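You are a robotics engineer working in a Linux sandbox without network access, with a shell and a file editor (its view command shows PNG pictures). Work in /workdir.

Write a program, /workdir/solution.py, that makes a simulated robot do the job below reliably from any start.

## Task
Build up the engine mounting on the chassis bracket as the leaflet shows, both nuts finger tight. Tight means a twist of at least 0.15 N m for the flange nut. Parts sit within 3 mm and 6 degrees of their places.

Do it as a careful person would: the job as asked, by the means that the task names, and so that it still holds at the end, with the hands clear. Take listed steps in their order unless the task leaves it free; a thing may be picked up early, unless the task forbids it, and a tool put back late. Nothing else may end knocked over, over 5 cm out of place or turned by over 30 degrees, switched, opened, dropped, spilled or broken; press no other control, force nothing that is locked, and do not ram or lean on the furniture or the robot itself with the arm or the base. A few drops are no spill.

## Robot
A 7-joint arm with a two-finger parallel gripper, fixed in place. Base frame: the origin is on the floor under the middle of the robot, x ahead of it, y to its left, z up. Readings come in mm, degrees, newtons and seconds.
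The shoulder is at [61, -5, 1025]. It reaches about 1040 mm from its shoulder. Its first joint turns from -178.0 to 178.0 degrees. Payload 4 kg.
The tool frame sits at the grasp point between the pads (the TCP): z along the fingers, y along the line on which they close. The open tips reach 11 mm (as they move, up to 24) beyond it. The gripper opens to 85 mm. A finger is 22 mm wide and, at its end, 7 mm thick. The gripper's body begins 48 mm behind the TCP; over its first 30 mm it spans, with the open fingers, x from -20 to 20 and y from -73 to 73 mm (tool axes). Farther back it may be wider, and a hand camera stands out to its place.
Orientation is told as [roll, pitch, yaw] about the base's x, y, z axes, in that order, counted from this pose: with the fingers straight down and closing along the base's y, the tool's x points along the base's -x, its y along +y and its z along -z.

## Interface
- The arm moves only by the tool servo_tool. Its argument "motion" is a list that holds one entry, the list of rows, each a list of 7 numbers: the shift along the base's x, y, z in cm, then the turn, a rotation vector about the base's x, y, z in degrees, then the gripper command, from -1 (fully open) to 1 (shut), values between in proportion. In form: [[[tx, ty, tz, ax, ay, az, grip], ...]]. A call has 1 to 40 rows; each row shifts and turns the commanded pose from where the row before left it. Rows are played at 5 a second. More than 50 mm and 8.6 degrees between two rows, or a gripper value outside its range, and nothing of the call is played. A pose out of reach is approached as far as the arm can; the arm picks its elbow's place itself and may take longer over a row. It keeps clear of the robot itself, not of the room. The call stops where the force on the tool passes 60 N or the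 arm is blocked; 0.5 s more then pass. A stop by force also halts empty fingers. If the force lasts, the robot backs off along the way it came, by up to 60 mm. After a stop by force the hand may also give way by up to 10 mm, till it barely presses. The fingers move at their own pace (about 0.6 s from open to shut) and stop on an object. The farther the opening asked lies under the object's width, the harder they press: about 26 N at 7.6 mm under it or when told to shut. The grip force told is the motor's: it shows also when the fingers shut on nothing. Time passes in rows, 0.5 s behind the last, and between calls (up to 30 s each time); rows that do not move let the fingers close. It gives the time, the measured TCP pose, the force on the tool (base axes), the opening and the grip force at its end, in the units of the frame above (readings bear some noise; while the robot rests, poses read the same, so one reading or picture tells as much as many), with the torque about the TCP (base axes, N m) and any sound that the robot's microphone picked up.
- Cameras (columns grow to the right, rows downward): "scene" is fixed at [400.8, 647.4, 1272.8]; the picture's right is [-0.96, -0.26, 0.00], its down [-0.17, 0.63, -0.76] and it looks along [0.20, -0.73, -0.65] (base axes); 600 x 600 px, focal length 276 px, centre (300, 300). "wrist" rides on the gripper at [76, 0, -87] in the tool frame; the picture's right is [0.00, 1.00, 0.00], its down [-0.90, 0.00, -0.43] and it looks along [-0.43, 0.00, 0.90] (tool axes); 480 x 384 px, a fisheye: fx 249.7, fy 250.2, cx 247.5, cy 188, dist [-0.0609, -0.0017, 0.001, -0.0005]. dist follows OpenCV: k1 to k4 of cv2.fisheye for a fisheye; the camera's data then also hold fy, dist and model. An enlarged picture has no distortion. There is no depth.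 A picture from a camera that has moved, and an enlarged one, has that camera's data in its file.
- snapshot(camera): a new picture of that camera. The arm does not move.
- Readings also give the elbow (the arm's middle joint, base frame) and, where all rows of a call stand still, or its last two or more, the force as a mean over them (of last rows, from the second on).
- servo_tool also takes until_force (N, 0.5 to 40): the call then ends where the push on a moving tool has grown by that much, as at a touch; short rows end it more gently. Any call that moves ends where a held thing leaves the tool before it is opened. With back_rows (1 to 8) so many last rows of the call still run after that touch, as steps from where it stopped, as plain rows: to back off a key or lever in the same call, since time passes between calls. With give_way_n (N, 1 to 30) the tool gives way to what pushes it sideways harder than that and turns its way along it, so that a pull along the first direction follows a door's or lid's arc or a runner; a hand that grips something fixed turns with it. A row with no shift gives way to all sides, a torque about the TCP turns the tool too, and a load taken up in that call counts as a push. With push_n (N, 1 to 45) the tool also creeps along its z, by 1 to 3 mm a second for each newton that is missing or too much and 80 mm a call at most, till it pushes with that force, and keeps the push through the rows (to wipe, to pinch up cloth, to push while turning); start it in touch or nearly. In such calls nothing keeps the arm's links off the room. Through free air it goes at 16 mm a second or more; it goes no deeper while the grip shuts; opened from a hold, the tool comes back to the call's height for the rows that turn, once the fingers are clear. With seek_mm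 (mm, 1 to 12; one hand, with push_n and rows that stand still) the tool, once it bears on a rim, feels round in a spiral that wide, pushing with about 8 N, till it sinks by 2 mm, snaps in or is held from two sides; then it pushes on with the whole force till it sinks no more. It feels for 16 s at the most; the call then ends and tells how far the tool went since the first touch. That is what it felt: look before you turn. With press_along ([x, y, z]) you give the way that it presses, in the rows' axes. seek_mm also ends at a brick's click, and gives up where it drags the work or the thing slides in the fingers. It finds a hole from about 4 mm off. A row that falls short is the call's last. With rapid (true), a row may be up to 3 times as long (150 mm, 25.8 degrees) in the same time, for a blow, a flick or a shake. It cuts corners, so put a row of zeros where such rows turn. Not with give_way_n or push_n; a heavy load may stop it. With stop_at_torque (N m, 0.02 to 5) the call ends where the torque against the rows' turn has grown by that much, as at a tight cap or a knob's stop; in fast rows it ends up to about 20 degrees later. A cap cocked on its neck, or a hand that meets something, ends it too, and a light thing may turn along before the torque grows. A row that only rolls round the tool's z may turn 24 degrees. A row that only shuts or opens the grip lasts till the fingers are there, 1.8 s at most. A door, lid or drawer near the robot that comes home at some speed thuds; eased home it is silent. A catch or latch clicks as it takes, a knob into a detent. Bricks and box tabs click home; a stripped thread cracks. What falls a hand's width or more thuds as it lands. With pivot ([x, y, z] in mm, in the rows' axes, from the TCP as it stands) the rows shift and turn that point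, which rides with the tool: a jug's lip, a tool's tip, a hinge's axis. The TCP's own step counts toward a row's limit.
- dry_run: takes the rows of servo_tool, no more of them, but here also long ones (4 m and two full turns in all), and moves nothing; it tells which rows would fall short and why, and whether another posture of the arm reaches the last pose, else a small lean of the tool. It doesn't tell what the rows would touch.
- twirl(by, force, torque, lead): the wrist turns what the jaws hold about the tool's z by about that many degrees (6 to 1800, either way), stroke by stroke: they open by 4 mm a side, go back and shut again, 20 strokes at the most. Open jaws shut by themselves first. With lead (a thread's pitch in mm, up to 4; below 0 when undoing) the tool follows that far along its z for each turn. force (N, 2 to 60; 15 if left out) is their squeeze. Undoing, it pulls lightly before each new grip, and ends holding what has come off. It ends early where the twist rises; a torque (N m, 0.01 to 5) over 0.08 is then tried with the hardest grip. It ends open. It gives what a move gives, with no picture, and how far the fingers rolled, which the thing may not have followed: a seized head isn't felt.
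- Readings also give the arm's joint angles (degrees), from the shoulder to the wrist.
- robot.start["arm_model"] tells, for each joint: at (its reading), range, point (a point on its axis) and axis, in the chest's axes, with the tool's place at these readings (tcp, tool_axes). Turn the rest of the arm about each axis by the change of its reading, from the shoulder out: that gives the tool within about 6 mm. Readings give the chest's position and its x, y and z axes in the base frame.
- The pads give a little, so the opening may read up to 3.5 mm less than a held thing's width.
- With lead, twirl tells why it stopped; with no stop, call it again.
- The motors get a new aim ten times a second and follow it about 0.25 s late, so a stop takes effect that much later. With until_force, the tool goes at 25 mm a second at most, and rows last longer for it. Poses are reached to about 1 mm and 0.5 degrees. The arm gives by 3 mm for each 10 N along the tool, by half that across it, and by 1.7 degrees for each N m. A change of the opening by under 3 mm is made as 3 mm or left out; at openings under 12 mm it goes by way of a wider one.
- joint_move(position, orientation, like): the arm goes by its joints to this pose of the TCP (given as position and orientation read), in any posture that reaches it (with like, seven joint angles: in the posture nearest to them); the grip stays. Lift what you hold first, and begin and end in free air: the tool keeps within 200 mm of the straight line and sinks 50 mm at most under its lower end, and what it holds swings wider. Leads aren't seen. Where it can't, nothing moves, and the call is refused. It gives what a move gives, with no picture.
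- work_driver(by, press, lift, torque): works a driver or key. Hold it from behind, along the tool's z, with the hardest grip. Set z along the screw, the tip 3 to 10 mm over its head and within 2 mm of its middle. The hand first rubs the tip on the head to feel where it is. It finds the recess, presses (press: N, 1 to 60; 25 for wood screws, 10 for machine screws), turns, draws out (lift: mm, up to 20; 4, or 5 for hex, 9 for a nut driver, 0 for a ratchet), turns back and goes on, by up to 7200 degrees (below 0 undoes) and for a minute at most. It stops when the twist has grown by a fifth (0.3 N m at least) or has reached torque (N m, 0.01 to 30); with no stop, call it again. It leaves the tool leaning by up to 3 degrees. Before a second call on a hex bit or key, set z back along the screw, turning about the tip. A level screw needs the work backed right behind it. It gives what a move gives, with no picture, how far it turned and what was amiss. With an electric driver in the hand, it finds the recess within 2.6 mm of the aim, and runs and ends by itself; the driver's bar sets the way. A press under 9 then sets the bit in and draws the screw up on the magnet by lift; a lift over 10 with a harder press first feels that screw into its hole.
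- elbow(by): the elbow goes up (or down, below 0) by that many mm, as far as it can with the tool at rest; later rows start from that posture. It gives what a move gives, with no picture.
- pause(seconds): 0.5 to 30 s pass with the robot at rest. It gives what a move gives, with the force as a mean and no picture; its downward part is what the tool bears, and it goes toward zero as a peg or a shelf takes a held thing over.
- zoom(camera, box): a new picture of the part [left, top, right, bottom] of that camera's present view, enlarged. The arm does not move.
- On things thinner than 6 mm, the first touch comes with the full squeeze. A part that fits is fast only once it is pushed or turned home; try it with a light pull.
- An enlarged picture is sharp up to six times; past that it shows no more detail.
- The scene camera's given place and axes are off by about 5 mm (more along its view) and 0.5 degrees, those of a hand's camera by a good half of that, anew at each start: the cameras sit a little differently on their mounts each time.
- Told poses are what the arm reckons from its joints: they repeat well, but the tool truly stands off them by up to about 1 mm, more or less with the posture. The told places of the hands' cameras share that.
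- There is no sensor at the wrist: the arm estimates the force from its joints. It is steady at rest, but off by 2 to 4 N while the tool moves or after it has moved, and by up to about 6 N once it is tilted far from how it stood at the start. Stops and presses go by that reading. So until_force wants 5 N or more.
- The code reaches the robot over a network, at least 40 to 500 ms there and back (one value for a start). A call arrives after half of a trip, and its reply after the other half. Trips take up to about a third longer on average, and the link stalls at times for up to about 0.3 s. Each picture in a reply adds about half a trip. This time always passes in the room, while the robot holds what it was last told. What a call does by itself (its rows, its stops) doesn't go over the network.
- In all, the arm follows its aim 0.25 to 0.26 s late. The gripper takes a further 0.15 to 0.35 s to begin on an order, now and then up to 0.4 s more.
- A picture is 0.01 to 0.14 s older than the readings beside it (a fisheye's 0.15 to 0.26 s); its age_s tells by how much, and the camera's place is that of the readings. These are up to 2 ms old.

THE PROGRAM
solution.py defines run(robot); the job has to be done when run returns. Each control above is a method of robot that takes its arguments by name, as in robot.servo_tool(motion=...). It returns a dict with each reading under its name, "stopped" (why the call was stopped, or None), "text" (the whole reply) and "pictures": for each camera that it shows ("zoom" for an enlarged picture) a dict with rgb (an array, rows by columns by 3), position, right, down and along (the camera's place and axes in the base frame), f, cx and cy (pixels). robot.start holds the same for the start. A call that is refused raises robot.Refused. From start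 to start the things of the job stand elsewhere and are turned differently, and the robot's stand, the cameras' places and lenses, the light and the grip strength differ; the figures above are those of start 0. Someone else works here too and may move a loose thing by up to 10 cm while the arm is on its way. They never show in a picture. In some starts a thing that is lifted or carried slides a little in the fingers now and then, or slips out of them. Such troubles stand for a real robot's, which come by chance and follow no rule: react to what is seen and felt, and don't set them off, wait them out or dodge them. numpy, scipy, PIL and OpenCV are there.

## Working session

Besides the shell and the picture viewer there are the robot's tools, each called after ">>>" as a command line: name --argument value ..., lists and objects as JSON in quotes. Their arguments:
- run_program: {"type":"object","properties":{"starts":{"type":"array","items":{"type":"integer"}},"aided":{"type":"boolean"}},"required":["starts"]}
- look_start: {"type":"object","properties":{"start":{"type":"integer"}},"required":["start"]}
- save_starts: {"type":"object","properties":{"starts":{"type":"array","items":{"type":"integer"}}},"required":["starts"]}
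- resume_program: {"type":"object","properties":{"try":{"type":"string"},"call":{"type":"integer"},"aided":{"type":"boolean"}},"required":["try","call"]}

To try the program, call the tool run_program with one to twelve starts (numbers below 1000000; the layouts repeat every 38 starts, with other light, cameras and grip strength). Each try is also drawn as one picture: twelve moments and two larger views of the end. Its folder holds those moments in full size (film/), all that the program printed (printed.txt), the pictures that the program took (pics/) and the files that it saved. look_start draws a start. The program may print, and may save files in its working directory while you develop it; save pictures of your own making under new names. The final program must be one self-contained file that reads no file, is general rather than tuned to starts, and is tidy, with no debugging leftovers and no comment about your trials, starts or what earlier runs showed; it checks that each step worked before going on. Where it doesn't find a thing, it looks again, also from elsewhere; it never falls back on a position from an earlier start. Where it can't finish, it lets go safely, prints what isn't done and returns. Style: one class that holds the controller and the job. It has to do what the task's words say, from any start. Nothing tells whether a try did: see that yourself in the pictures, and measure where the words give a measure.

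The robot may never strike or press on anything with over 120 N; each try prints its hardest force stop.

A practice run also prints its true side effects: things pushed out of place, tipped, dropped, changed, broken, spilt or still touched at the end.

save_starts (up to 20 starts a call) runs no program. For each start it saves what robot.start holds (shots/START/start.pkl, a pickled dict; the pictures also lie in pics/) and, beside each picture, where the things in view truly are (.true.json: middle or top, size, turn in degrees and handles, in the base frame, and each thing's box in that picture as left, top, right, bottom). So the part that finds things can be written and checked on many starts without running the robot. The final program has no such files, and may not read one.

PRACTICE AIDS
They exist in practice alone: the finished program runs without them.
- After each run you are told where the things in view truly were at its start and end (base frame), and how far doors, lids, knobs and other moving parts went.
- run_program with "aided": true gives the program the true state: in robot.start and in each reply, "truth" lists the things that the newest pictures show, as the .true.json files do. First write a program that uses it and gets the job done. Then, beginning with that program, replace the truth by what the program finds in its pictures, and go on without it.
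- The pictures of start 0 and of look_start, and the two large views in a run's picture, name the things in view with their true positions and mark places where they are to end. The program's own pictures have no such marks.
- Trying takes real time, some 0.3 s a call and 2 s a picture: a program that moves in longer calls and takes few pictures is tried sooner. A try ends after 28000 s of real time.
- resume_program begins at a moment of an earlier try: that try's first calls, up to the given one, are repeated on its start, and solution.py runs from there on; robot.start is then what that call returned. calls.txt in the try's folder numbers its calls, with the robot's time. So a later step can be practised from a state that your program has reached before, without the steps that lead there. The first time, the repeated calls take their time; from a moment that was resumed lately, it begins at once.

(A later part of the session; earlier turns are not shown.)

```bash
cd /workdir && sed -n 420,850p src/core.py
```

```text
        return self.correlate(field, weights, np.radians(angle + np.where(ends, 0, 90)))

    @staticmethod
    def peaks(score, grid, least, gap, most):
        score, found = score.copy(), []
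        while len(found) < most:
            _, best, _, cell = cv2.minMaxLoc(score)
            if best < least:
                break
            found.append((best, grid[0] @ np.r_[cell, 1]))
            cv2.circle(score, cell, int(gap * grid[1]), -1.0, -1)
        return found

    # ---- calibration

    @staticmethod
    def matched_rays(pictures):
        """Camera places, camera axes and rays of the features that show in two pictures."""
        owners, rays, looks = [], [], []
        for number, picture in enumerate(pictures):
            grey = cv2.cvtColor(picture["rgb"], cv2.COLOR_RGB2GRAY)
            keys, found = cv2.SIFT_create(900, contrastThreshold=0.01).detectAndCompute(grey, None)
            if keys:
                pixels = np.array([(key.pt[0] - 0.25, key.pt[1] - 0.25, 1.0) for key in keys])
                owners += [number] * len(keys)
                rays.append(pixels @ np.linalg.inv(picture["K"]).T)
                looks.append(found)
        owners, rays, looks = np.array(owners), np.concatenate(rays), np.concatenate(looks)
        groups = cv2.FlannBasedMatcher().knnMatch(looks, looks, 6)
        pairs = np.array([(m.queryIdx, m.trainIdx) for group in groups for m in group[:-1]
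                          if m.distance < 0.85 * group[-1].distance]).T
        eyes, axes = (np.array([p["told"][i] for p in pictures])[owners[pairs]] for i in (0, 1))
        moved = np.linalg.norm(eyes[0] - eyes[1], axis=1) > 20
        return eyes[:, moved], axes[:, moved], rays[pairs][:, moved]

    @staticmethod
    def parallax(matches, error, level):
        """How far apart each pair of rays meets the bench, for a given mount error and bench height."""
        eyes, axes, rays = matches
        eyes = eyes + axes @ error[:3]
        rays = np.einsum("...ij,...j->...i", axes, rays @ spin(error[3:], 1.0).T)
        spots = eyes[..., :2] + rays[..., :2] * (level - eyes[..., 2:]) / rays[..., 2:]
        return spots[0] - spots[1]

    def rough_level(self, pictures):
        matches = self.matched_rays(pictures)
        levels = pictures[0]["eye"][2] - np.arange(200, 700, 2.0)
        votes = [np.sum(np.linalg.norm(self.parallax(matches, self.mount_error, level), axis=1) < 0.8)
                 for level in levels]
        return levels[np.argmax(votes)] if max(votes) > 60 else None

    def calibrate(self, pictures):
        """Finds the error of the camera's mount and the bench's height that make the pictures agree."""
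        matches, guess = self.matched_rays(pictures), np.r_[self.mount_error, self.level]
        for limit, scale in ((15.0, 2.0), (4.0, 0.5), (1.5, 0.4)):
            close = np.linalg.norm(self.parallax(matches, guess[:6], guess[6]), axis=1) < limit
            chosen = [entry[:, close] for entry in matches]
            guess = least_squares(lambda x: self.parallax(chosen, x[:6], x[6]).ravel(), guess,
                                  loss="cauchy", f_scale=scale).x
        self.mount_error, self.level = guess[:6], guess[6]
        for picture in pictures:
            self.place_camera(picture)

    # ---- models

    @staticmethod
    def circle(radius, height, x=0.0):
        """Points of a level circle, each followed by its tangent."""
        turn = np.linspace(0, 2 * np.pi, int(16 + 2 * radius), endpoint=False)
        c, s = np.cos(turn), np.sin(turn)
        return np.c_[x + radius * c, radius * s, height + 0 * c, -s, c, 0 * c]

    @staticmethod
    def line(start, end):
        """Points of a line, each followed by its tangent."""
        run = np.subtract(end, start)
        points = np.linspace(start, end, int(np.linalg.norm(run) / 1.5) + 3)[1:-1]
        return np.c_[points, np.tile(run / np.linalg.norm(run), (len(points), 1))]

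    @staticmethod
    def solid(kind, points):
        """Which points, in the part's own frame, lie inside it."""
        x, y, z = np.moveaxis(points, -1, 0)
        if kind == "foot":
            off = abs(x) - SPAN / 2
            plate = (np.hypot(np.maximum(off, 0), y) < FOOT_END) & (np.hypot(off, y) > FOOT_HOLE) & (z < FOOT_PLATE)
            return (plate | (abs(points) < LUG).all(-1)) & (z > 0)
        section = np.zeros((640, 320), np.uint8)
        cv2.fillPoly(section, [np.round(10 * np.array(PROFILES[kind]) + (0, 10)).astype(np.int32)], 1)
        section = cv2.erode(section, np.ones((5, 5), np.uint8))
        return section[np.clip(10 * z + 10, 0, 639).astype(int), np.clip(10 * np.hypot(x, y), 0, 319).astype(int)] > 0

    def creases(self, kind, eye):
        """The part's edges, with the outlines of its walls as seen from the eye, in its own frame."""
        if kind == "foot":
            found = []
            for side in (-1, 1):
                rim = self.circle(FOOT_END, FOOT_PLATE, side * SPAN / 2)
                found += [self.circle(FOOT_HOLE, z, side * SPAN / 2) for z in (0, FOOT_PLATE)]
                found += [rim[abs(rim[:, 0]) > SPAN / 2],
                          self.line(*[(x, side * FOOT_END, FOOT_PLATE) for x in (-SPAN / 2, SPAN / 2)])[::2],
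                          self.line(LUG * (-1, side, 1), LUG * (1, side, 1)),
                          self.line(LUG * (side, -1, 1), LUG * (side, 1, 1))]
            return np.concatenate(found)
        profile = PROFILES[kind]
        found = [self.circle(r, z) for r, z in profile if r > 0]
        if kind == "nut":
            return np.concatenate(found[:4] + found[6:])
        for (r0, z0), (r1, z1) in zip(profile, profile[1:]):
            if z1 - z0 > 11 and np.hypot(*eye[:2]) > 2 * r0:
                for side in (-1, 1):
                    out = flat(bearing(eye) + side * np.degrees(np.arccos(r0 / np.hypot(*eye[:2]))))
                    found.append(self.line(r0 * out + z0 * UP, r1 * out + z1 * UP))
        return np.concatenate(found)

    def outline(self, part):
        return part.place + self.creases(part.kind, UP)[::3, :3] @ part.axes.T

    @staticmethod
    def behind_fingers(picture, points):
        place, axes, width = picture["hand"]
        eye, points = (picture["eye"] - place) @ axes, (points - place) @ axes
        hidden = np.zeros(len(points), bool)
        for x in (12.0, 0.0, -12.0):
            share = (eye[0] - x) / np.maximum(eye[0] - points[:, 0], 1e-3)
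            _, y, z = (eye + share[:, None] * (points - eye)).T
            hidden |= (share < 1) & (z < fingertip(width) + 1) & ((abs(y) > width / 2 - 1) | (z < -46))
        return hidden

    @staticmethod
    def project(picture, points):
        seen = (points - picture["eye"]) @ picture["axes"] @ picture["K"].T
        return seen[..., :2] / np.maximum(seen[..., 2:], 1e-3)

    def visible_creases(self, kind, place, axes, picture):
        """The edge points that nothing hides in this picture, with the edge directions to expect there."""
        creases = self.creases(kind, (picture["eye"] - place) @ axes)
        points = place + creases[:, :3] @ axes.T
        sight = picture["eye"] - points
        sight /= np.linalg.norm(sight, axis=1, keepdims=True)
        rays = points[:, None] + np.geomspace(0.5, 80, 50)[:, None] * sight[:, None]
        hidden = self.behind_fingers(picture, points)
        for other in [Part(kind, place, axes)] + self.built + self.studs * (kind != "stud"):
            if apart(other.place, place) < 70:
                hidden |= self.solid(other.kind, (rays - other.place) @ np.linalg.inv(other.axes).T).any(1)
        pixels = self.project(picture, points)
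        keep = ~hidden & ((pixels > 3) & (pixels < np.array(picture["rgb"].shape[1::-1]) - 4)).all(1)
        dx, dy = (self.project(picture, points + creases[:, 3:] @ axes.T * 0.1) - pixels).T
        normals = 2 * np.arctan2(dx, -dy)[keep]
        return creases[keep, :3], np.c_[np.cos(normals), np.sin(normals)]

    def fit(self, part, pictures, shifts, turns=()):
        """Moves the part along the given shifts and turns, each about as long as the doubt, to match the pictures."""
        ways = np.array([(*way, 0, 0, 0) for way in shifts] + [(0, 0, 0, *way) for way in turns])
        random = np.random.default_rng(0)
        mean, spread = np.zeros(len(ways)), np.eye(len(ways))
        pivot = KINDS[part.kind].height / 2 * UP if part.kind in KINDS else UP

        def poses(amounts):
            steps = amounts @ ways
            axes = Rotation.from_rotvec(steps[..., 3:], degrees=True).as_matrix() @ part.axes
            return part.place + steps[..., :3] + (part.axes - axes) @ pivot, axes

        def scores(amounts, views):
            places, axes = poses(amounts)
            total = np.zeros(len(amounts))
            for picture, field, points, normals in views:
                pixels = self.project(picture, places[:, None] + points @ axes.transpose(0, 2, 1))
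                total += (cv2.remap(field, pixels.astype(np.float32), None, cv2.INTER_LINEAR) * normals).sum((1, 2))
            return total / max(sum(len(view[2]) for view in views), 40)

        def viewed(blur, power):
            views = []
            for picture in pictures:
                points, normals = self.visible_creases(part.kind, *poses(mean), picture)
                if len(points) > 10:
                    detail = picture["K"][0, 0] / np.linalg.norm(part.place - picture["eye"])
                    image = cv2.GaussianBlur(self.shades(picture), (0, 0), 0.12 * detail)
                    field = self.edges(image, 0.028 / np.sqrt(detail), power)
                    views.append((picture, cv2.GaussianBlur(field, (0, 0), blur * detail), points, normals))
            return views

        for blur, power, draws, rounds in ((0.6, 1.0, 150 * len(ways), 4), (0.1, 0.75, 60 * len(ways), 9)):
            views = viewed(blur, power)
            for _ in range(rounds):
                amounts = np.r_[random.multivariate_normal(mean, spread, draws), [mean]]
                merit = scores(amounts, views) * (1 - 0.006 * np.minimum((amounts ** 2).sum(1), 25))
                best = amounts[np.argsort(-merit)[:draws // 10]]
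                mean, spread = best[:len(best) // 3].mean(0), 1.5 * np.cov(best.T) + 1e-6 * np.eye(len(ways))
            mean, spread = best[0], spread + 0.005 * np.eye(len(ways))
        return Part(part.kind, *poses(mean), float(scores(mean[None], viewed(0.1, 1.0))[0]))

    def fit_standing(self, part, pictures, doubt):
        turns = [doubt * UP] if part.kind == "foot" or 45 < part.tilt < 135 else ()
        return self.fit(part, pictures, doubt * EYE[:2], turns)

    # ---- obstacles

    def stereo_points(self, left, right):
        """Points on and over the bench, from a pair of sweeps."""
        eye, base = left[0]["eye"], right[0]["eye"] - left[0]["eye"]
        height = eye[2] - self.level
        scale = 370 / height
        grid = self.grid(eye + 0.35 * height * flat(bearing(base) + 90), np.array([1.6, 0.95]) * height, scale,
                         bearing(base))
        sides = []
        for pictures in (left, right):
            image, mask = np.zeros(grid[2][::-1] + (3,), np.uint8), np.zeros(grid[2][::-1], np.uint8)
            for picture in pictures[::-1]:
                shades = np.clip((self.shades(picture) - 2.7) * 87, 0, 255).astype(np.uint8)
                tile, seen = self.rectify(picture, shades, self.level, grid)
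                image[seen > 0], mask = tile[seen > 0], mask | seen
            sides.append((image, cv2.erode(mask, np.ones((9, 9), np.uint8))))
        matcher = cv2.StereoSGBM_create(-40, 112, 5, 400, 3200, 1, 31, 12, 120, 1, cv2.STEREO_SGBM_MODE_HH4)
        padded = [np.pad(image, ((24, 24), (0, 0), (0, 0))) for image, _ in sides]
        shift = np.concatenate([matcher.compute(*(image[top:top + 168] for image in padded))[24:-24]
                                for top in range(0, grid[2][1], 120)]) / 16.0
        rows, columns = np.nonzero((shift > -4) & (sides[0][1] > 0))
        shift = shift[rows, columns]
        both = sides[1][1][rows, np.clip(columns - shift, 0, grid[2][0] - 1).astype(int)] > 0
        shift -= np.median(np.r_[shift[both & (shift < 1.2)], 0])
        feet = np.c_[np.c_[columns, rows, np.ones_like(rows)] @ grid[0].T, np.full(len(rows), self.level)]
        return (feet + (shift / (shift + np.hypot(*base[:2]) * scale))[:, None] * (eye - feet))[both]

    def cells(self, points):
        cells = np.round((points[..., :2] - self.middle[:2]) / 2).astype(int) + len(self.relief) // 2
        return tuple(np.moveaxis(np.clip(cells, 0, len(self.relief) - 1), -1, 0)[::-1])

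    def map_relief(self, left, right):
        points = self.stereo_points(left, right)
        fresh = np.full_like(self.relief, -99.0)
        np.maximum.at(fresh, self.cells(points), points[:, 2] - self.level)
        fresh = cv2.medianBlur(fresh, 3)
        tall = (self.relief > 60) & (fresh > 10)
        self.relief = np.where(tall, np.maximum(self.relief, fresh), np.where(fresh > -99, fresh, self.relief))

    def relief_at(self, points, margin):
        """The greatest height within the margin of each point."""
        disc = cv2.getStructuringElement(cv2.MORPH_ELLIPSE, (int(margin) // 2 * 2 + 1,) * 2)
        return cv2.dilate(self.relief, disc)[self.cells(points)]

    def stamp(self, points, height, margin=0):
        """Sets the relief to a known height within the outline of the points."""
        hull = cv2.convexHull(np.c_[self.cells(points)[::-1]].astype(np.int32))
        cv2.fillConvexPoly(self.relief, hull, float(height))
        if margin:
            cv2.polylines(self.relief, [hull], True, float(height), margin)

    def stamp_part(self, part):
        points = self.outline(part)
        heights = points[:, 2] - self.level
        if part.kind == "foot":
            lug = heights > heights.max() - 15
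            self.stamp(points, heights[~lug].max())
            self.stamp(points[lug], heights.max(), 2)
        else:
            self.stamp(points, heights.max(), 3 * (part.kind in ("stud", "sleeve")))

    def stamp_assembly(self):
        bracket = self.seat("foot", 0, 0)
        for half, height in (((102, 61), FLANGE), ((100, 40), DECK)):
            corners = [(x * half[0], y * half[1], 0) for x in (-1, 1) for y in (-1, 1)]
            self.stamp(bracket.place + corners @ bracket.axes.T, height)
        for part in self.built + self.studs:
            self.stamp_part(part)

    @staticmethod
    @lru_cache
    def hand_points(*widths):
        """Points on the underside of the camera, the gripper and its fingers at these openings, in the tool frame."""
        boxes = [(-20, 20, -73, 73, -45), (-56, 46, -46, 46, -76), (40, 102, -26, 26, -74), (-48, 48, -48, 48, -140)]
        for width, side in product(widths, (-1, 1)):
            tip, inner = fingertip(width), width / 2
            boxes += [(-11, 11, side * inner, side * (inner + 7), tip),
                      (-16, 16, side * inner, side * (inner + 22), tip - 30)]
        points = []
        for x0, x1, y0, y1, z in boxes:
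            gap = 5 if z > -30 else 12
            xs, ys = (np.linspace(a, b, int(round(abs(b - a)) / gap) + 2) for a, b in ((x0, x1), (y0, y1)))
            points += [(x, y, z) for x in xs for y in ys]
            wall = (15, 35, 60, 90) if z < -70 else (15, 35)
            points += [(x, y, z - up) for x in (x0, x1) for y in ys[::2] for up in wall]
        return np.array(points)

    def headroom(self, points):
        """How far the points have to rise to pass well over the relief."""
        return (self.level + 12 + np.maximum(self.relief_at(points, 18), 14) - points[..., 2]).max(-1)

    def room(self, points):
        """The sideways clearance of the points from the relief; below zero where they would touch."""
        heights = points[..., 2] - self.level
        room = 0
        for margin in (0, 2, 4, 6, 8, 10, 12, 14):
            relief = self.relief_at(points, margin)
            room = room + 2 * (heights > np.where(relief < 5.5, -1, relief + margin / 2)).all(-1)
        return room - 2

    # ---- finding things

    def find_bracket(self):
        """Looks over the bench from one place after another till the bracket shows."""
        eye = np.r_[(self.shoulder + 400 * flat(self.azimuth(self.aim)))[:2], self.aim[2] + 150]
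        visited = []
        for attempt in range(10):
            heading = self.azimuth(eye)
            pictures = [picture for side in (25, -25)
                        for picture in self.sweep(eye + side * flat(heading + 90), heading, 18.0)]
            level = self.rough_level(pictures)
            goal = self.shoulder + 550 * flat(self.azimuth(self.position) + 30 * (attempt + 1) * (-1) ** attempt)
            if level is not None:
                self.level = level
                score, angle, spot = self.best_bracket(pictures, eye + 100 * flat(heading))
                if score > 0.5 and abs(wrap(self.azimuth(spot) - heading)) < 15 or score > 0.62:
                    self.middle = np.r_[spot, level]
                    inward = angle + 90 + 180 * (abs(wrap(angle + 90 - self.azimuth(spot))) > 90)
                    self.inward, self.sideways = flat(inward), flat(inward + 90)
                    return
                if score > 0.3 and all(apart(spot, other) > 80 for other in visited):
                    goal = spot
            visited.append(goal)
            reach = np.clip(apart(goal, self.shoulder) - 70, 330, 560)
            eye[:2] = (self.shoulder + reach * flat(self.azimuth(goal)))[:2]
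        raise Stuck("the bracket was not found")

    def best_bracket(self, pictures, around):
        """Score, bearing and place of the outline that is most like the bracket."""
        grid = self.grid(around, 600, 0.5)
        flanges, deck = (self.edge_field(pictures, self.level + height, grid) for height in (FLANGE - 2, DECK))
        found = []
        for angle in np.arange(0, 180, 2.0):
            score = (0.7 * self.box_score(deck, (99.5, 39.5), angle, 0.5, 2)
                     + 0.3 * self.box_score(flanges, (99.5, 60), angle, 0.5, 0))
            found += [(value, angle, spot) for value, spot in self.peaks(score, grid, -1, 1, 1)]
        return max(found, key=lambda entry: entry[0])

    def survey(self):
        """Views the bench round the bracket: calibrates, maps it and lists the parts. False if the studs are amiss."""
        stands = [(self.middle + u * self.sideways + n * self.inward, 370, slant)
                  for u, n, slant in ((-20, -50, 0), (-190, -50, 0), (-190, 150, 22), (90, 150, 22), (150, -50, 0))]
        pairs = [self.stereo(*stand) for stand in stands]
        self.views = list(zip(stands, pairs))
        low = []
        for heading in (bearing(self.sideways), bearing(self.sideways) - 180):
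            self.travel(self.middle + 260 * UP, self.hand_axes(heading))
            low += self.sweep(self.middle + 240 * UP + 76 * flat(heading), heading, 0)
            self.move(self.middle + 260 * UP, rest=0)
        pictures = [picture for pair in pairs for side in pair for picture in side]
        self.calibrate(pictures + low)
        self.middle[2] = self.level
        self.studs = [self.fit(Part("stud", self.middle + side * SPAN / 2 * self.sideways + DECK * UP, EYE),
                               low + pictures[:6], 4 * EYE[:2]) for side in (-1, 1)]
        if abs(apart(self.studs[0].place, self.studs[1].place) - SPAN) > 2:
            return False
        for number in (2, 3, 4, 1, 0):
            self.map_relief(*pairs[number])
        self.stamp_assembly()
        self.parts = self.detect(pictures, self.grid(self.middle, (540, 300), 1.0, bearing(self.sideways)))
        return True

    def detect(self, pictures, grid):
        """The parts that stand upright within the grid."""
        fields = {height: self.edge_field(pictures, self.level + height, grid) for height in (3, 8, 14, 21, 44)}
        found = []
        for name, kind in KINDS.items():
            score = np.mean([self.ring_score(fields[height], radius) for radius, height in kind.rings], axis=0)
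            spots = [np.r_[spot, self.level] for _, spot in self.peaks(score, grid, 0.42, 20, 6)]
            guesses = [Part(name, spot, EYE) for spot in spots]
            if name == "foot":
                guesses = [Part(name, (a + b) / 2, spin(UP, bearing(b - a))) for a, b in combinations(spots, 2)
                           if abs(apart(a, b) - SPAN) < 4]
            for guess in guesses:
                showing = [p for p in pictures if (abs(self.project(p, guess.place + 10 * UP) - 240) < 235).all()]
                showing.sort(key=lambda p: apart(p["eye"], guess.place))
                if name == "foot" or abs(self.relief_at(guess.place, kind.radius) - kind.height) < 14:
                    found.append(self.fit_standing(guess, showing[:4], 1.0))
        found = [part for part in found if part.score > KINDS[part.kind].least]
        parts = []
        for part in sorted(found, key=lambda p: -p.score - KINDS[p.kind].favour - KINDS[p.kind].radius / 50):
            if all(apart(part.place, other.place) > KINDS[other.kind].radius for other in parts):
                parts.append(part)
        return parts

    def scan(self, stand):
        """Looks at one stretch of the bench anew and updates the relief and the list of parts."""
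        self.unflip_wrist()
        spot, (left, right) = stand[0], self.stereo(*stand)
        self.raise_elbow()
        self.map_relief(left, right)
        found = self.detect(left + right, self.grid(spot, (300, 170), 1.0, self.azimuth(spot) + 90))
        self.parts = found + [part for part in self.parts if apart(part.place, spot) > 90
                              and all(apart(part.place, other.place) > 15 for other in found)]
        for part in self.parts:
            if part.kind == "sleeve":
                self.stamp_part(part)
        self.stamp_assembly()
        return found, (left, right)

    def look_for(self, name):
        """An upright part of this kind, seen just now where it was listed or else anywhere on the bench."""
        def trust(part):
            return part.score - 0.3 * sum(apart(part.place, spot) < 10 for spot in self.misses)

        stops = [self.middle + u * self.sideways + n * self.inward
                 for u, n in ((0, -60), (-250, -60), (-460, -100), (-460, 120), (-200, 130), (100, 130), (270, 0))]
        while True:
            known = [part for part in self.parts if part.kind == name and trust(part) > 0]
            if known:
                spot = max(known, key=trust).place
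            elif stops:
                spot = stops.pop(0)
            else:
                return None
            found, _ = self.scan((np.r_[spot[:2], self.level], 330, 0))
            near = [part for part in found if part.kind == name and apart(part.place, spot) < 130 and trust(part) > 0]
            if near:
                return max(near, key=trust)

    def changes(self, before, after, reach):
        """The spots where both sweeps of a pair show edges that were not there before."""
        eye, base = after[0][0]["eye"], after[1][0]["eye"] - after[0][0]["eye"]
        grid = self.grid(eye, (520, 260), 1.0, bearing(base))
        sides = []
        for pictures in zip(before, after):
            fresh = np.zeros(grid[2][::-1], np.float32)
            for tiles in zip(*pictures):
                (old, seen), (new, shown) = (self.rectify(tile, self.shades(tile), self.level, grid) for tile in tiles)
                old, new = (np.sqrt(np.linalg.norm(self.edges(image, 0, 0), axis=2)) for image in (old, new))
                gain = np.clip(12 * (new - 1.3 * cv2.dilate(old, None) - 0.02), 0, 1)
                fresh = np.maximum(fresh, gain * cv2.erode(seen & shown, None))
            sides.append(cv2.GaussianBlur(fresh, (0, 0), 0.8))
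        overlaps = np.array([sides[0] * np.roll(sides[1], shift, axis=1) for shift in range(13)])
```

```bash
cd /workdir && sed -n 850,1272p src/core.py
```

```text
        overlaps = np.array([sides[0] * np.roll(sides[1], shift, axis=1) for shift in range(13)])
        marked = (overlaps.max(0) > 0.2).astype(np.uint8)
        count, labels = cv2.connectedComponents(cv2.dilate(marked, np.ones((reach, reach), np.uint8)))
        found = []
        for label in range(1, count):
            rows, columns = np.nonzero((labels == label) & (marked > 0))
            weights = overlaps[:, rows, columns].sum(1)
            spot = np.r_[grid[0] @ (*cv2.minEnclosingCircle(np.c_[columns, rows].astype(np.int32))[0], 1), self.level]
            share = np.argmax(weights) / (np.argmax(weights) + np.hypot(*base[:2]))
            found.append((weights.max(), spot + share * (eye - spot)))
        found.sort(key=lambda entry: -entry[0])
        return [spot for weight, spot in found[:5] if weight > 12]

    def views_of(self, spot, radius):
        """Close-ups of a spot from up to four sides."""
        self.unflip_wrist()
        heading, pictures = self.azimuth(spot), []
        self.opening = 85.0
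        for across, back in ((0, 10), (120, 30), (0, 140), (-120, 30), (0, -110), (120, 140), (-120, 140), (0, 230)):
            axes = self.hand_axes(heading, np.clip(12 + back / 8, 0, 40))
            point = spot + across * flat(heading + 90) - back * flat(heading) + 250 * UP - axes @ self.mount
            point[2] += max(0, self.headroom(point + self.hand_points(self.opening) @ axes.T))
            if len(pictures) < 4 and self.reachable(point, axes):
                self.travel(point, axes)
                pictures.append(self.close_up(spot, radius))
        return pictures

    def examine(self, name, spot):
        kind = KINDS[name]
        pictures = self.views_of(spot, 110 if name == "foot" else np.hypot(kind.radius, kind.height / 2) + 25)
        return self.find_pose(name, spot, pictures) if pictures else Part(name, spot, EYE)

    def find_pose(self, name, spot, pictures):
        """The best fit of a part near the spot, whichever way up it lies."""
        kind = KINDS[name]
        if name == "foot":
            doubt, attitudes = 14, [spin(UP, heading) for heading in range(0, 180, 6)]
        else:
            doubt, tilts = 7, np.linspace(0, 90, 5) if name == "sleeve" else np.linspace(0, 180, 9)
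            attitudes = [spin(UP, heading) @ spin(EYE[1], tilt) for tilt in tilts
                         for heading in np.linspace(0, 360, int(1 + 16 * np.sin(np.radians(tilt))), endpoint=False)]
        guesses = [Part(name, spot - kind.height / 2 * axes[:, 2], axes) for axes in attitudes]
        found = [self.fit(guess, pictures[:1], doubt * EYE[:2], [4 * UP]) for guess in guesses]
        ray = (pictures[0]["eye"] - spot) / np.linalg.norm(pictures[0]["eye"] - spot)
        for keep, doubt in ((10, 1.0), (3, 0.4)):
            found.sort(key=lambda part: -part.score)
            found = [self.fit(part, pictures, doubt * np.array([EYE[0], EYE[1], 7 * ray]),
                              8 * doubt * part.axes.T[:3 if name == "foot" else 2]) for part in found[:keep]]
        best = max(found, key=lambda part: part.score)
        return best.upended() if name == "sleeve" and best.tilt > 90 else best

    def suspects(self, name, near):
        """Spots where a lost part may lie, the likeliest first."""
        yield from [spot for spot in self.hints if apart(spot, near) < 20]
        order = sorted(self.views[1:], key=lambda view: apart(view[0][0], near))
        for stand, before in self.views[:1] + order:
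            spots = self.changes(before, self.scan(stand)[1], 41 if name == "foot" else 13)
            yield from sorted(spots, key=lambda spot: apart(spot, near))
            yield from self.hints

    def find_fallen(self, name, near):
        """Searches for a part that has fallen or been knocked over."""
        tried = []
        for spot in self.suspects(name, near):
            if all(np.linalg.norm(spot - other) > 12 for other in tried):
                tried.append(spot)
                part = self.examine(name, spot)
                if part.score > 0.55 and all(np.linalg.norm(part.centre - other.centre) > 4 for other in self.built):
                    self.scan((np.r_[part.centre[:2], self.level], 330, 0))
                    return part
        return None

    def find(self, name, lost):
        if lost is None:
            part = self.look_for(name) or self.find_fallen(name, self.middle)
        else:
            part = self.find_fallen(name, lost) or self.look_for(name)
        if not part:
            raise Stuck(f"no {name} was found")
        return part

    # ---- picking

    def grasp_pose(self, stand, tips, width, heading, lean=0.0, corner=None):
        """The tool pose for a grip. The corner tells how far from their middle the pads' ends cross the part's axis."""
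        axes = self.hand_axes(heading, lean)
        if corner is None:
            sag = 8 * abs(axes[2, 0])
            extra = min(sag, 0.3 * tips)
            corner, tips = (sag - extra) / (axes[2, 0] or 1), tips + extra
        point = tips * UP - axes @ (-corner, 0, fingertip(width))
        return stand.place + stand.axes @ point, stand.axes @ axes

    def grips(self, part):
        """The ways to take a part as it lies: the frame it stands in, fingertip height, width and heading."""
        kind = KINDS[part.kind]
        if part.kind == "foot":
            return [(part, kind.tips, kind.width, heading) for heading in (0, 180)]
        if not 45 < part.tilt < 135:
            stand = part.upended() if part.tilt > 90 else part
            return [(stand, kind.tips, kind.width, heading) for heading in range(0, 360, 10)]
        base = np.r_[part.centre[:2], self.outline(part)[:, 2].min()]
        stand = Part(part.kind, base, spin(UP, bearing(part.axes[:, 2])))
        return [(stand, tips, width, heading) for tips in ((2.5, 5.5) if kind.radius < 20 else (12,))
                for width, heading in ((kind.width, 0), (kind.height, 90), (kind.width, 180), (kind.height, 270))]

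    def righting(self, name, axis):
        """The lean that brings a held axis most nearly upright, and the tilt that is then left."""
        axis = -axis if name == "sleeve" and axis[2] > 0 else axis
        lean = np.clip(np.degrees(np.arctan2(axis[0], -axis[2])), -42, 50)
        return lean, np.degrees(np.arccos(np.clip(self.hand_axes(0, lean)[2] @ axis, -1, 1)))

    def plan_grasp(self, part):
        """The best roomy grasp, or else a narrow one with the pads' corners that disregards low relief."""
        outline = self.outline(part)
        self.stamp(outline, outline[:, 2].min() - self.level - 2, 6)
        for low, gaps, corners in ((0, (16, 9), (None,)), (15, (9, 4), (-9, -5, 0, 5, 9))):
            self.relief[self.relief < low] = 0
            for other in self.parts:
                if 15 < apart(other.place, part.place) < 130 and other.score > 0.7:
                    self.stamp_part(other)
            self.stamp_assembly()
            plan = self.choose(list(self.grasps(part, gaps, corners)))
            if plan:
                return plan
        return None

    def grasps(self, part, gaps, corners):
        """Plans for all grips and leans: cost, tool pose, points of the hand, width and spare opening."""
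        leans = (0, 5, 10, 15, 20, 26, 33, 40, 48, 55, -5, -10, -15, -20, -26)
        for (stand, tips, width, heading), lean, gap, corner in product(self.grips(part), leans, gaps, corners):
            point, axes = self.grasp_pose(stand, tips + 1.5 * (corner is not None), width, heading, lean, corner)
            cost = 0.9 * abs(lean) + 4 * (lean != 0)
            if part.tilt > 45:
                cost = 0.6 * self.righting(part.kind, part.axes[:, 2] @ axes)[1] + 0.1 * abs(lean) + tips
            cost += sum(12 * max(np.trace(axes.T @ turned) - 2, 0) for there, turned in self.tried
                        if apart(point, there) < 15)
            if axes[2, 2] < -0.55 and axes[2, 0] > -0.6:
                body = self.hand_points(width, width + gap)
                yield cost + 2 * abs(corner or 0) - gap / 3, point, axes, body, width, gap

    def choose(self, plans):
        """The best of the plans (cost, point, axes, points of the body, ...) that has room and is in reach."""
        merits = [merit for first in range(0, len(plans), 200) for merit in self.merits(plans[first:first + 200])]
        return plans[np.argmax(merits)] if np.isfinite(merits).any() else None

    def merits(self, plans):
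        costs, points, axes, bodies = (np.array(entries) for entries in list(zip(*plans))[:4])
        bodies = points[:, None] + bodies @ axes.transpose(0, 2, 1)
        rooms, rises = self.room(bodies), np.maximum(self.headroom(bodies), 100)
        twists = abs(wrap(np.array(list(map(self.heading, axes))) - list(map(self.azimuth, points))))
        allowed = ((rooms >= 0) & (twists <= 140) & self.reachable(points, axes)
                   & self.reachable(points + rises[:, None] * UP, axes))
        return np.where(allowed, 3 * np.minimum(rooms, 8) + rooms - costs - 0.02 * twists, -np.inf)

    def look_at(self, part):
        kind = KINDS[part.kind]
        radius = 85 if part.kind == "foot" else np.hypot(kind.radius, kind.height / 2) + 10
        return [self.close_up(part.centre, radius)]

    def pick(self, part):
        """Hovers, looks again, grips and measures how the part sits in the hand. Tells whether it is held."""
        plan = self.plan_grasp(part)
        if not plan:
            return False
        _, point, axes, _, self.gauge, gap = plan
        self.tried.append((point, axes))
        self.opening = self.gauge + gap
        rise = self.outline(part)[:, 2].max() + 25 - (point + self.hand_points(self.gauge) @ axes.T)[:, 2].min()
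        if not self.travel(point + rise * UP, axes):
            return False
        seen = self.fit_standing(part, self.look_at(part), 2.0)
        if seen.score < 0.5 * part.score:
            return False
        turn = seen.axes @ part.axes.T
        point, axes = seen.place + turn @ (point - part.place), turn @ axes
        self.move(np.r_[point[:2], self.aim[2] - 10], axes, rest=1)
        if self.move(point, pace=5, until_force=9):
            self.settle(point)
            self.jaws(self.gauge - 5 if "rubber" in part.kind else 0)
            if self.holding:
                self.held = self.in_hand(self.fit_standing(self.squeezed(seen), self.look_at(seen), 1.0))
                self.parts = [other for other in self.parts if apart(other.place, seen.place) > 15]
                self.origin = self.aim, self.aim_axes
                if abs(seen.place[2] - self.level) < 1:
                    self.spots.append(seen.place)
                self.move(self.aim + 15 * UP, pace=8, rest=1)
                return True
            self.jaws(self.gauge + gap)
        self.move(self.aim + 50 * UP)
        return False

    def squeezed(self, part):
        """The part as the fingers flatten it."""
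        ratio = min((self.width + 0.6) / self.gauge, 1.0) if "rubber" in part.kind else 1.0
        across = self.axes[:, 1]
        return Part(part.kind, part.place, (EYE + (ratio - 1) * np.outer(across, across)) @ part.axes)

    def in_hand(self, part):
        left, _, right = np.linalg.svd(part.axes)
        return Part(part.kind, (part.place - self.position) @ self.axes, self.axes.T @ left @ right, part.score)

    def in_room(self, part):
        return Part(part.kind, self.position + self.axes @ part.place, self.axes @ part.axes, part.score)

    @property
    def holding(self):
        return self.reading["grip_force"] > 1.5 and abs(self.width - self.gauge) < 7

    def stand_up(self):
        """Sets the held part down on a free spot, as nearly upright as the hand can turn it."""
        self.move(self.aim + 10 * UP)
        self.check_held()
        held = self.held
        best = self.righting(held.kind, held.axes[:, 2])[0] * (abs(held.axes[1, 2]) < 0.7)
        body = np.r_[self.outline(held), self.hand_points(self.width + 13)]
        plans = []
        for spot in self.spots:
            crowding = 0.05 * self.relief_at(spot, 90) + 0.15 * max(apart(spot, self.shoulder) - 630, 0)
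            for twist, share in product(range(-135, 136, 15), (1.0, 0.85, 0.7, 0.5, 0.0)):
                axes = self.hand_axes(self.azimuth(spot) + twist, share * best)
                point = np.r_[(spot - axes @ held.centre)[:2], self.level - (body @ axes.T)[:, 2].min()]
                outward = axes @ held.axes[:, 2] @ flat(self.azimuth(spot))
                plans.append(((1 - share) * abs(best) + 4 * outward + crowding, point, axes, body))
        plan = self.choose(plans)
        if plan:
            self.origin = plan[1:3]
        self.set_down()

    def set_down(self):
        point, axes = self.origin
        self.travel(point + 15 * UP, axes)
        self.move(point - 3 * UP, pace=2, until_force=6)
        self.hints = [self.in_room(self.held).centre]
        self.let_go()

    def check_held(self):
        """Measures anew how the part sits in the fingers. Tells whether it was seen there."""
        part = self.squeezed(self.in_room(self.held))
        pictures = self.look_at(part)
        x, y, _ = self.axes.T
        ray = part.centre - pictures[0]["eye"]
        ray /= np.linalg.norm(ray)
        fits = []
        for doubt in (1.0, 2.0, 3.5):
            fits.append(self.fit(part, pictures, [1.5 * doubt * np.cross(ray, y), 0.3 * y, 1.2 * doubt * ray],
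                                 [0.7 * x, 2.5 * doubt * y]))
            fits[-1].score -= 0.03 * (doubt - 1)
            if fits[-1].score > 0.7:
                break
        best = max(fits, key=lambda found: found.score)
        if best.score > 0.4:
            self.held = self.in_hand(best)
        return best.score > 0.4

    # ---- placing

    def seat(self, name, number, height):
        """A part on stud number 0 or 1, with its base at this height over the bench."""
        line = self.studs[1].place - self.studs[0].place
        middle = self.studs[0].place + line / 2 if name == "foot" else self.studs[number].place
        return Part(name, np.r_[middle[:2], self.level + height], spin(UP, bearing(line)))

    def stud_heading(self):
        heading = bearing(self.studs[1].place - self.studs[0].place)
        return heading + 180 * (abs(wrap(heading - self.azimuth(self.middle))) > 90)

    def holding_pose(self, goal, heading):
        """The tool pose that holds the part upright with its base at the goal."""
        axes = self.hand_axes(heading)
        axes = Rotation.align_vectors([UP], [axes @ self.held.axes[:, 2]])[0].as_matrix() @ axes
        return goal - axes @ self.held.place, axes

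    def plan_placing(self, goal):
        """The heading that leaves the hand most room at the goal."""
        along = self.stud_heading()
        body = self.hand_points(self.width + 13)
        body = body[body[:, 2] < fingertip(self.width) - 25]
        plan = self.choose([(abs(turn) / 15, *self.holding_pose(goal, along + turn), body, along + turn)
                            for turn in range(-180, 180, 180 if self.held.kind == "foot" else 15)])
        return plan[-1] if plan else along

    def put_on(self, number):
        """Lowers the held part over its stud and lets go, if it goes down far enough."""
        name = self.held.kind
        rest = STUD_END if name == "nut" else KINDS[name].seat
        hover = self.seat(name, number, STUD_TOP + 7).place
        heading = self.plan_placing(self.seat(name, number, rest).place)
        for attempt in range(3):
            if attempt and name != "foot":
                self.travel(*self.holding_pose(hover + 20 * UP - (KINDS[name].radius + 22) * flat(heading), heading))
                self.sight_stud(number)
                hover = self.seat(name, number, STUD_TOP + 7).place
            if not (self.travel(*self.holding_pose(hover, heading)) and self.line_up(hover, heading)):
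                return False
            top = self.aim
            self.move(top - (STUD_TOP + 12 - rest) * UP, pace=3, until_force=9)
            gap = self.in_room(self.held).place[2] - self.level - rest
            if gap < 2.8 or "rubber" in name and gap + rest < SLEEVE_TOP + 1.5:
                self.let_go()
                return True
            self.move(top + 8 * UP, pace=6, until_force=15)
        return False

    def line_up(self, hover, heading):
        """Brings the part, as it is seen in the fingers, over its stud."""
        for _ in range(3):
            if not self.check_held():
                return False
            point, axes = self.holding_pose(hover, heading)
            if apart(point, self.position) < 0.45 and abs(point[2] - self.position[2]) < 3:
                break
            self.settle(point, axes)
        return True

    def sight_stud(self, number):
        end = self.close_up(self.seat("stud", number, STUD_TOP - 6).place, 20)
        self.studs[number] = self.fit(self.studs[number], [end], 1.5 * EYE[:2])

    def let_go(self):
        self.held = None
        self.jaws(self.width + 13)
        self.move(np.r_[self.aim[:2], max(self.aim[2] + 25, self.level + 125)], pace=15, rest=1)

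    def sits(self, name, number, height):
        """Looks whether the part is on its stud at this height."""
        part = self.seat(name, number, height)
        self.opening = 70
        self.travel(self.seat(name, number, 135).place, self.hand_axes(self.stud_heading()))
        found = self.fit(part, self.look_at(part), [0.5 * EYE[0], 0.5 * EYE[1], 1.5 * UP])
        return found.score > 0.45 and apart(found.place, part.place) < 2.5 and abs(found.place - part.place)[2] < 3.5

    def twirl(self, number, height, by, torque):
        """Turns the nut. Tells how far the fingers rolled and whether the twist reached the torque."""
        self.opening = KINDS["nut"].width + 13
        stand = Part("nut", self.seat("nut", number, height).place, EYE)
        point, axes = self.grasp_pose(stand, KINDS["nut"].tips, KINDS["nut"].width, self.stud_heading())
        self.move(point + 15 * UP, axes)
        self.move(point, pace=5, until_force=9)
        self.settle(point)
        self.reading = self.robot.twirl(by=by, lead=PITCH, force=15, torque=torque)
        self.aim, self.aim_axes, self.opening = self.position, self.axes, self.width
        rolled, tight = abs(self.reading["fingers rolled"]), "torque" in (self.reading["stopped"] or "")
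        self.move(self.aim + 15 * UP, pace=8, rest=1)
        return rolled, tight

    def tighten(self, number):
        """Runs the nut down till it is seen seated and a second try meets the torque again."""
        seat, height = KINDS["nut"].seat, STUD_END
        for torque in (0.3, 0.3, 0.3, 0.3, 0.25, 0.25, 0.22, 0.22):
            rolled, tight = self.twirl(number, height, 720, torque)
            height = max(height - PITCH * rolled / 360, seat)
            if tight and self.sits("nut", number, seat):
                if self.twirl(number, seat, 120, 0.22)[1]:
                    return
        raise Stuck("the nut did not come tight")

    # ---- the job

    def build_in(self, name, number):
        """Finds, fetches and seats one part, and goes after it again if it is moved, slips or lies askew."""
        height = STUD_END if name == "nut" else KINDS[name].seat
        goal, lost = self.seat(name, number, height), None
        for _ in range(12):
            part = self.find(name, lost)
            if np.linalg.norm(part.centre - goal.centre) < 2.5 and part.tilt < 5:
                break
            self.hints = [part.centre]
            try:
                if not self.pick(part):
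                    self.misses.append(part.place)
                    lost = None if lost is None else part.centre
                    continue
                if part.tilt > 45 or not self.put_on(number):
                    self.stand_up()
                    lost = self.hints[0]
                    continue
            except Dropped:
                self.held = None
            lost = self.position
            if apart(lost, goal.place) < 60 and self.sits(name, number, height):
                break
        else:
            raise Stuck(f"the {name} could not be put in")
        if name == "nut":
            self.tighten(number)
        self.built.append(self.seat(name, number, KINDS[name].seat))
        self.stamp_assembly()
        if name not in ("foot", "nut"):
            self.sight_stud(number)
        self.views[0] = self.views[0][0], self.stereo(*self.views[0][0])

    def stand_back(self):
        """Sets down whatever is still held and lifts the hand clear."""
        if self.held:
            with suppress(Dropped):
                self.set_down()
            self.held = None
        self.opening = float(np.clip(self.width, self.opening, 85))
        self.move(np.r_[self.aim[:2], max(self.aim[2], self.level + 200)], pace=20)

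    def get_bearings(self):
        for _ in range(3):
            self.find_bracket()
            if self.survey():
                return
        raise Stuck("the studs were not found")

    def job(self):
        steps = [(name, number) for name in KINDS for number in range(1 if name == "foot" else 2)]
        try:
            self.get_bearings()
            while steps:
                self.build_in(*steps[0])
                steps.pop(0)
        except (Stuck, self.robot.Refused) as reason:
            print(f"Stopped: {reason}. Not done:", ", ".join(f"{name} {number + 1}" for name, number in steps))
        finally:
            self.stand_back()


def run(robot):
    Fitter(robot).job()
```

```bash
cd /workdir && cat src/dbg.py; cat dev/h.py dev/exams.py dev/res.py; ls runs/032_start88
```

```text
import sys, pickle, time, traceback, copy, base64
np.set_printoptions(suppress=True, linewidth=200, precision=2)


USUAL = {"stopped", "time", "position", "orientation", "force", "mean force", "ft_torque", "gripper_width", "grip_force", "joint angles", "elbow",
         "chest position", "chest axes", "fingers rolled", "strokes", "taken", "text", "pictures", "truth"}


class Counted:
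    def __init__(self, robot):
        self.inner, self.start, self.Refused, self.calls = robot, robot.start, robot.Refused, 0

    def __getattr__(self, name):
        method = getattr(self.inner, name)

        def call(**k):
            self.calls += 1
            r = method(**k)
            extra = {a: b for a, b in r.items() if a not in USUAL and not any(w in a for w in ("joints allow", "times; it has", "stopped in row"))}
            if extra:
                print("[extra]", name, extra)
            return r
        return call


class Debug(Fitter):
    shots, fits, scans, states = [], [], [], {}

    def snapshot_state(self, label):
        state = {k: copy.deepcopy(v) for k, v in vars(self).items() if k not in ("robot", "reading", "relief", "parts", "studs", "held", "built", "views") and not callable(v)}
        state["lens"] = {k: (v[..., :0] if k == "rgb" else v) for k, v in self.lens.items()}
        state["relief"] = cv2.imencode(".png", np.clip(self.relief, 0, 255).astype(np.uint8))[1].tobytes()
        for k in ("parts", "studs", "built"):
            state[k] = [copy.deepcopy(vars(p)) for p in getattr(self, k)]
        state["held"] = copy.deepcopy(vars(self.held)) if self.held else None
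        self.states[self.robot.calls] = state
        self.note("STATE", self.robot.calls, label)

    def put_on(self, number):
        self.snapshot_state("before put_on " + self.held.kind)
        r = super().put_on(number)
        if not r:
            self.note("FAIL put_on", self.held.kind)
        return r

    def look_for(self, kind):
        self.snapshot_state("look_for " + kind)
        return super().look_for(kind)

    def sits(self, *a):
        r = super().sits(*a)
        self.note("sits", *a, r)
        return r

    summary = []

    def note(self, *values):
        if str(values[0]).split()[0] in ("DONE", "DROPPED", "FAIL") or values[0] == "gap" and values[1] > 2.8 or values[0] == "sits" and not values[-1]:
            self.summary.append(" ".join(str(np.round(v)) if isinstance(v, (float, np.ndarray)) else str(v) for v in values[:3 - (values[0] == "gap")]))
        print(f"[{self.reading['time']:.0f}]", *[np.round(v, 2) if isinstance(v, (float, np.ndarray)) else v for v in values])

    def let_go(self):
        p = self.in_room(self.held)
        if apart(p.place, self.middle) < 70:
            self.note("gap", p.place[2] - self.level - (STUD_END if p.kind == "nut" else KINDS[p.kind].seat), self.reading["force"], self.reading["stopped"])
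        super().let_go()

    def twirl(self, number, height, by, torque):
        z = self.grasp_pose(Part("nut", self.seat("nut", number, height).place, EYE), 7, 21, 0)[0][2]
        r = super().twirl(number, height, by, torque)
        self.note("twirl", z - self.position[2] + 15, "torque for" if r[1] else None, r[0], self.width)
        return r

    def stand_back(self):
        self.note("DONE" if len(self.built) == 13 else "FAIL", len(self.built))
        super().stand_back()

    def play(self, poses, rest, **options):
        try:
            ok = super().play(poses, rest, **options)
        except Dropped:
            self.note("DROPPED", self.held.kind, self.position - self.middle)
            raise
        if not ok and not (options.get("until_force") and "as much as was asked" in str(self.reading["stopped"])):
            self.note("  short", poses[-1][0], self.position, self.reading["stopped"], self.reading["joint angles"], self.reading["force"])
        return ok

    def jaws(self, opening):
        super().jaws(opening)
        self.note("  jaws", opening, self.width, self.reading["grip_force"], self.reading["force"])

    def best_bracket(self, pictures, around):
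        r = super().best_bracket(pictures, around)
        self.note("bracket", self.level, *r)
        return r

    def survey(self):
        r = super().survey()
        self.note("level", self.level, self.mount_error, *[(s.place.round(1).tolist(), round(s.score, 2)) for s in self.studs])
        return r

    def detect(self, pictures, grid):
        r = super().detect(pictures, grid)
        self.note("detect", " ".join(f"{p.kind.replace(' ', '_')}({(p.place - self.middle) @ self.sideways:.0f},{(p.place - self.middle) @ self.inward:.0f}){p.score:.2f}" for p in r))
        return r

    def stereo(self, *a, **k):
        r = super().stereo(*a, **k)
        self.dump("scan", r)
        return r

    def plan_grasp(self, part):
        r = super().plan_grasp(part)
        if not r:
            self.note("FAIL no plan", part.kind, part.place, part.tilt)
            return r
        self.note("plan", part.kind, part.place, "tilt", part.tilt, "reach", round(apart(part.place, self.shoulder)), "twist", round(wrap(self.heading(r[2]) - self.azimuth(part.place))),
                  (round(float(np.degrees(np.arcsin(r[2][2, 0])))), *r[4:]))
        return r

    exams, diffs = [], []

    def truth(self, name):
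        word = {"c": "cup washer", "r": "rubber cushion", "s": "sleeve", "n": "flange nut", "f": "engine arm"}[name[0]]
        return [{k: v for k, v in t.items() if k not in ("box", "size")} for t in self.robot.snapshot(camera="wrist").get("truth", []) if word in str(t.get("name"))] if "truth" in self.robot.start or "truth" in self.reading else []

    def find_pose(self, name, spot, pictures):
        self.quiet, t = True, time.time()
        r = super().find_pose(name, spot, pictures)
        self.quiet = False
        truth = []
        self.note(f"exam{len(self.exams)}", name, spot, "->", r.centre, "tilt", r.tilt, "score", r.score, "cpu", time.time() - t, *[t for t in truth if apart(t["centre"], r.centre) < 60])
        self.exams.append(self.dump("exam", (name, spot, pictures, vars(r), truth, len(self.built))))
        return r

    def changes(self, before, after, reach):
        r = super().changes(before, after, reach)
        self.note(f"changes{len(self.diffs)}", *[a.round() for a in r])
        self.diffs.append(self.dump("diff", (before, after)))
        return r

    def set_down(self):
        self.note("set_down", self.origin[0], "lean", np.degrees(np.arcsin(self.origin[1][2, 0])), "tilt", np.degrees(np.arccos(np.clip((self.origin[1] @ self.held.axes)[2, 2], -1, 1))))
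        super().set_down()

    quiet = False

    def plan_placing(self, goal):
        r = super().plan_placing(goal)
        self.note("placing", wrap(r - self.stud_heading()), "lean", np.degrees(np.arccos(np.clip(-self.held.axes[2, 2], -1, 1))))
        return r

    def route(self, point, axes, pace):
        r = super().route(point, axes, pace)
        if self.held and len(r[0]) > 4:
            mid = r[0][len(r[0]) // 2] - r[0][0]
            self.note("  route", len(r[0]), "bow", mid @ flat(bearing(point - self.aim) + 90), "top", r[0][:, 2].max() - self.level)
        return r

    def unflip_wrist(self):
        if self.flipped:
            self.note("unflip", self.reading["joint angles"])
        super().unflip_wrist()

    def close_up(self, point, radius):
        p = super().close_up(point, radius)
        p["close"] = True
        return p

    def fit(self, part, pictures, shifts, turns=()):
        r = super().fit(part, pictures, shifts, turns)
        if pictures and pictures[0].get("close") and not self.quiet:
            pictures[0]["built"] = len(self.built)
            turn = Rotation.from_matrix(r.axes @ part.axes.T).as_rotvec(degrees=True)
            self.note(f"  fit{len(self.fits)}", part.kind, r.score, "shift", (r.place - part.place) @ self.axes, "turn", turn @ self.axes, "w", self.width)
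            self.fits.append(self.dump("fit", (vars(part), vars(r), pictures, np.array(shifts), np.array(turns))))
        return r

    def dump(self, kind, item):
        with open("items.pkl", "ab") as out:
            pickle.dump((kind, item), out)

    def save(self):
        pickle.dump(self.states, open("states.pkl", "wb"))
        state = {k: v for k, v in vars(self).items() if k not in ("robot", "lens", "reading", "views") and not callable(v)}
        for k in ("parts", "studs", "built"):
            state[k] = [vars(p) for p in state.get(k, [])]
        state["held"] = vars(self.held) if self.held else None
        pickle.dump(dict(state=state), open("log.pkl", "wb"))


def run(robot):
    f = Debug(Counted(robot))
    try:
        f.job()
    except Exception:
        print("[FAIL]", traceback.format_exc().strip().splitlines()[-1] if isinstance(sys.exc_info()[1], Stuck) else traceback.format_exc())
        f.summary.append(repr(sys.exc_info()[1]))
    print(" " * 2500)
    f.save()
import sys,pickle,time,numpy as np,cv2
sys.path.insert(0,'/workdir/dev'); sys.path.insert(0,'/workdir/src')
from geo import montage
import core
from core import *
np.set_printoptions(suppress=True,linewidth=200,precision=2)
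STARTS=(0,1,2,3,4,5,6,12,14,15,19)
class R: pass
def fitter(s):
    r=R(); r.start=pickle.load(open(f'/workdir/shots/{s}/start.pkl','rb')); return Fitter(r)
def survey(s,cal=True):
    f=fitter(s); L=pickle.load(open(f'/workdir/runs/010_start{s}/log.pkl','rb'))
    f.middle,f.inward=L['middle'],L['inward']; f.level=f.middle[2]
    P=[p for pair in L['pairs'] for side in pair for p in side]; low=[p for side in L['low'] for p in side]
    if cal:
        x=pickle.load(open('/workdir/dev/cal.pkl','rb'))[s]; f.mount_error,f.level=x[:6],x[6]; f.middle[2]=f.level
        for p in P+low: f.place_camera(p,f.mount_error)
    return f,L,P,low
def draw(f,kind,place,axes,p,size=240,r=42,label=''):
    pts,_=f.visible_creases(kind,place,axes,p)
    mid=place+axes[:,2]*{'sleeve':25,'stud':45,'foot':15}.get(kind,8)
    c=f.project(p,mid); k=size/(2*r*p['K'][0,0]/np.linalg.norm(mid-p['eye']))
    M=np.array([[k,0,size/2-k*c[0]],[0,k,size/2-k*c[1]]])
    im=cv2.warpAffine(p['rgb'],M,(size,size),flags=cv2.INTER_CUBIC)
    for q in f.project(p,place+pts@axes.T)@M[:,:2].T+M[:,2]: cv2.circle(im,tuple(np.round(q*8).astype(int)),4,(255,0,255),-1,cv2.LINE_AA,3)
    cv2.putText(im,label,(2,14),0,0.45,(0,255,0),1)
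    return im

def load(run):
    import os
    d=f'/workdir/runs/{run}/'; L=pickle.load(open(d+'log.pkl','rb'))
    if os.path.exists(d+'items.pkl'):
        for k in('scans','fits','exams','diffs'): L[k]=[]
        with open(d+'items.pkl','rb') as fh:
            while fh.peek(1):
                k,v=pickle.load(fh); L[k+'s'].append(v)
    return L
from h import *
run=sys.argv[1]
f=fitter(0); L=load(run)
idx=[int(a) for a in sys.argv[2:]] or range(len(L['exams']))
size=300 if len(idx)<=4 else 200
ims=[]
for i in idx:
    name,spot,pics,b,truth,_=L['exams'][i]
    for p in pics:
        im=cv2.resize(p['rgb'],(size,size),interpolation=cv2.INTER_AREA); k=size/np.array(p['rgb'].shape[1::-1])
        pts,_=f.visible_creases(b['kind'],b['place'],b['axes'],p)
        for q in (f.project(p,b['place']+pts@b['axes'].T)+.5)*k-.5: cv2.circle(im,tuple(np.round(q*8).astype(int)),4,(255,0,255),-1,cv2.LINE_AA,3)
        cv2.putText(im,f"{i} {b['kind']} {b['score']:.2f}",(2,14),0,0.5,(0,255,0),1); ims.append(im)
montage(ims,4 if len(idx)<=4 else 8)
"""res.py RUN CALL experiment.py : solution.py that restores the state and runs experiment(f)"""
import sys,pickle,base64,zlib
run,call,exp=sys.argv[1],int(sys.argv[2]),sys.argv[3]
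st=pickle.load(open(f'/workdir/runs/{run}/states.pkl','rb'))[call]
b=base64.b64encode(zlib.compress(pickle.dumps(st))).decode()
src=open('/workdir/src/core.py').read()+open('/workdir/src/dbg.py').read()+'\n\n'+open(exp).read()+f'''

STATE = "{b}"


def run(robot):
    import zlib
    st = pickle.loads(zlib.decompress(base64.b64decode(STATE)))
    f = Debug.__new__(Debug)
    vars(f).update(dict(views=[], spots=[], hints=[], misses=[], tried=[], origin=None, gauge=0.0))
    vars(f).update(st)
    f.robot, f.reading = Counted(robot), robot.start
    f.arm_length -= 25.0 * ({int(run[:3])} < 25)
    f.robot.calls = {call}
    f.relief = cv2.imdecode(np.frombuffer(st["relief"], np.uint8), 0).astype(np.float32)
    f.parts, f.studs, f.built = ([Part(**p) for p in st[k]] for k in ("parts", "studs", "built"))
    f.held = Part(**st["held"]) if st["held"] else None
    try:
        experiment(f)
    except Exception:
        traceback.print_exc()
    f.save()
'''
open('/workdir/solution.py','w').write(src)
calls.txt
film
film.png
items.pkl
log.pkl
pics
printed.txt
solution.py
states.pkl
```

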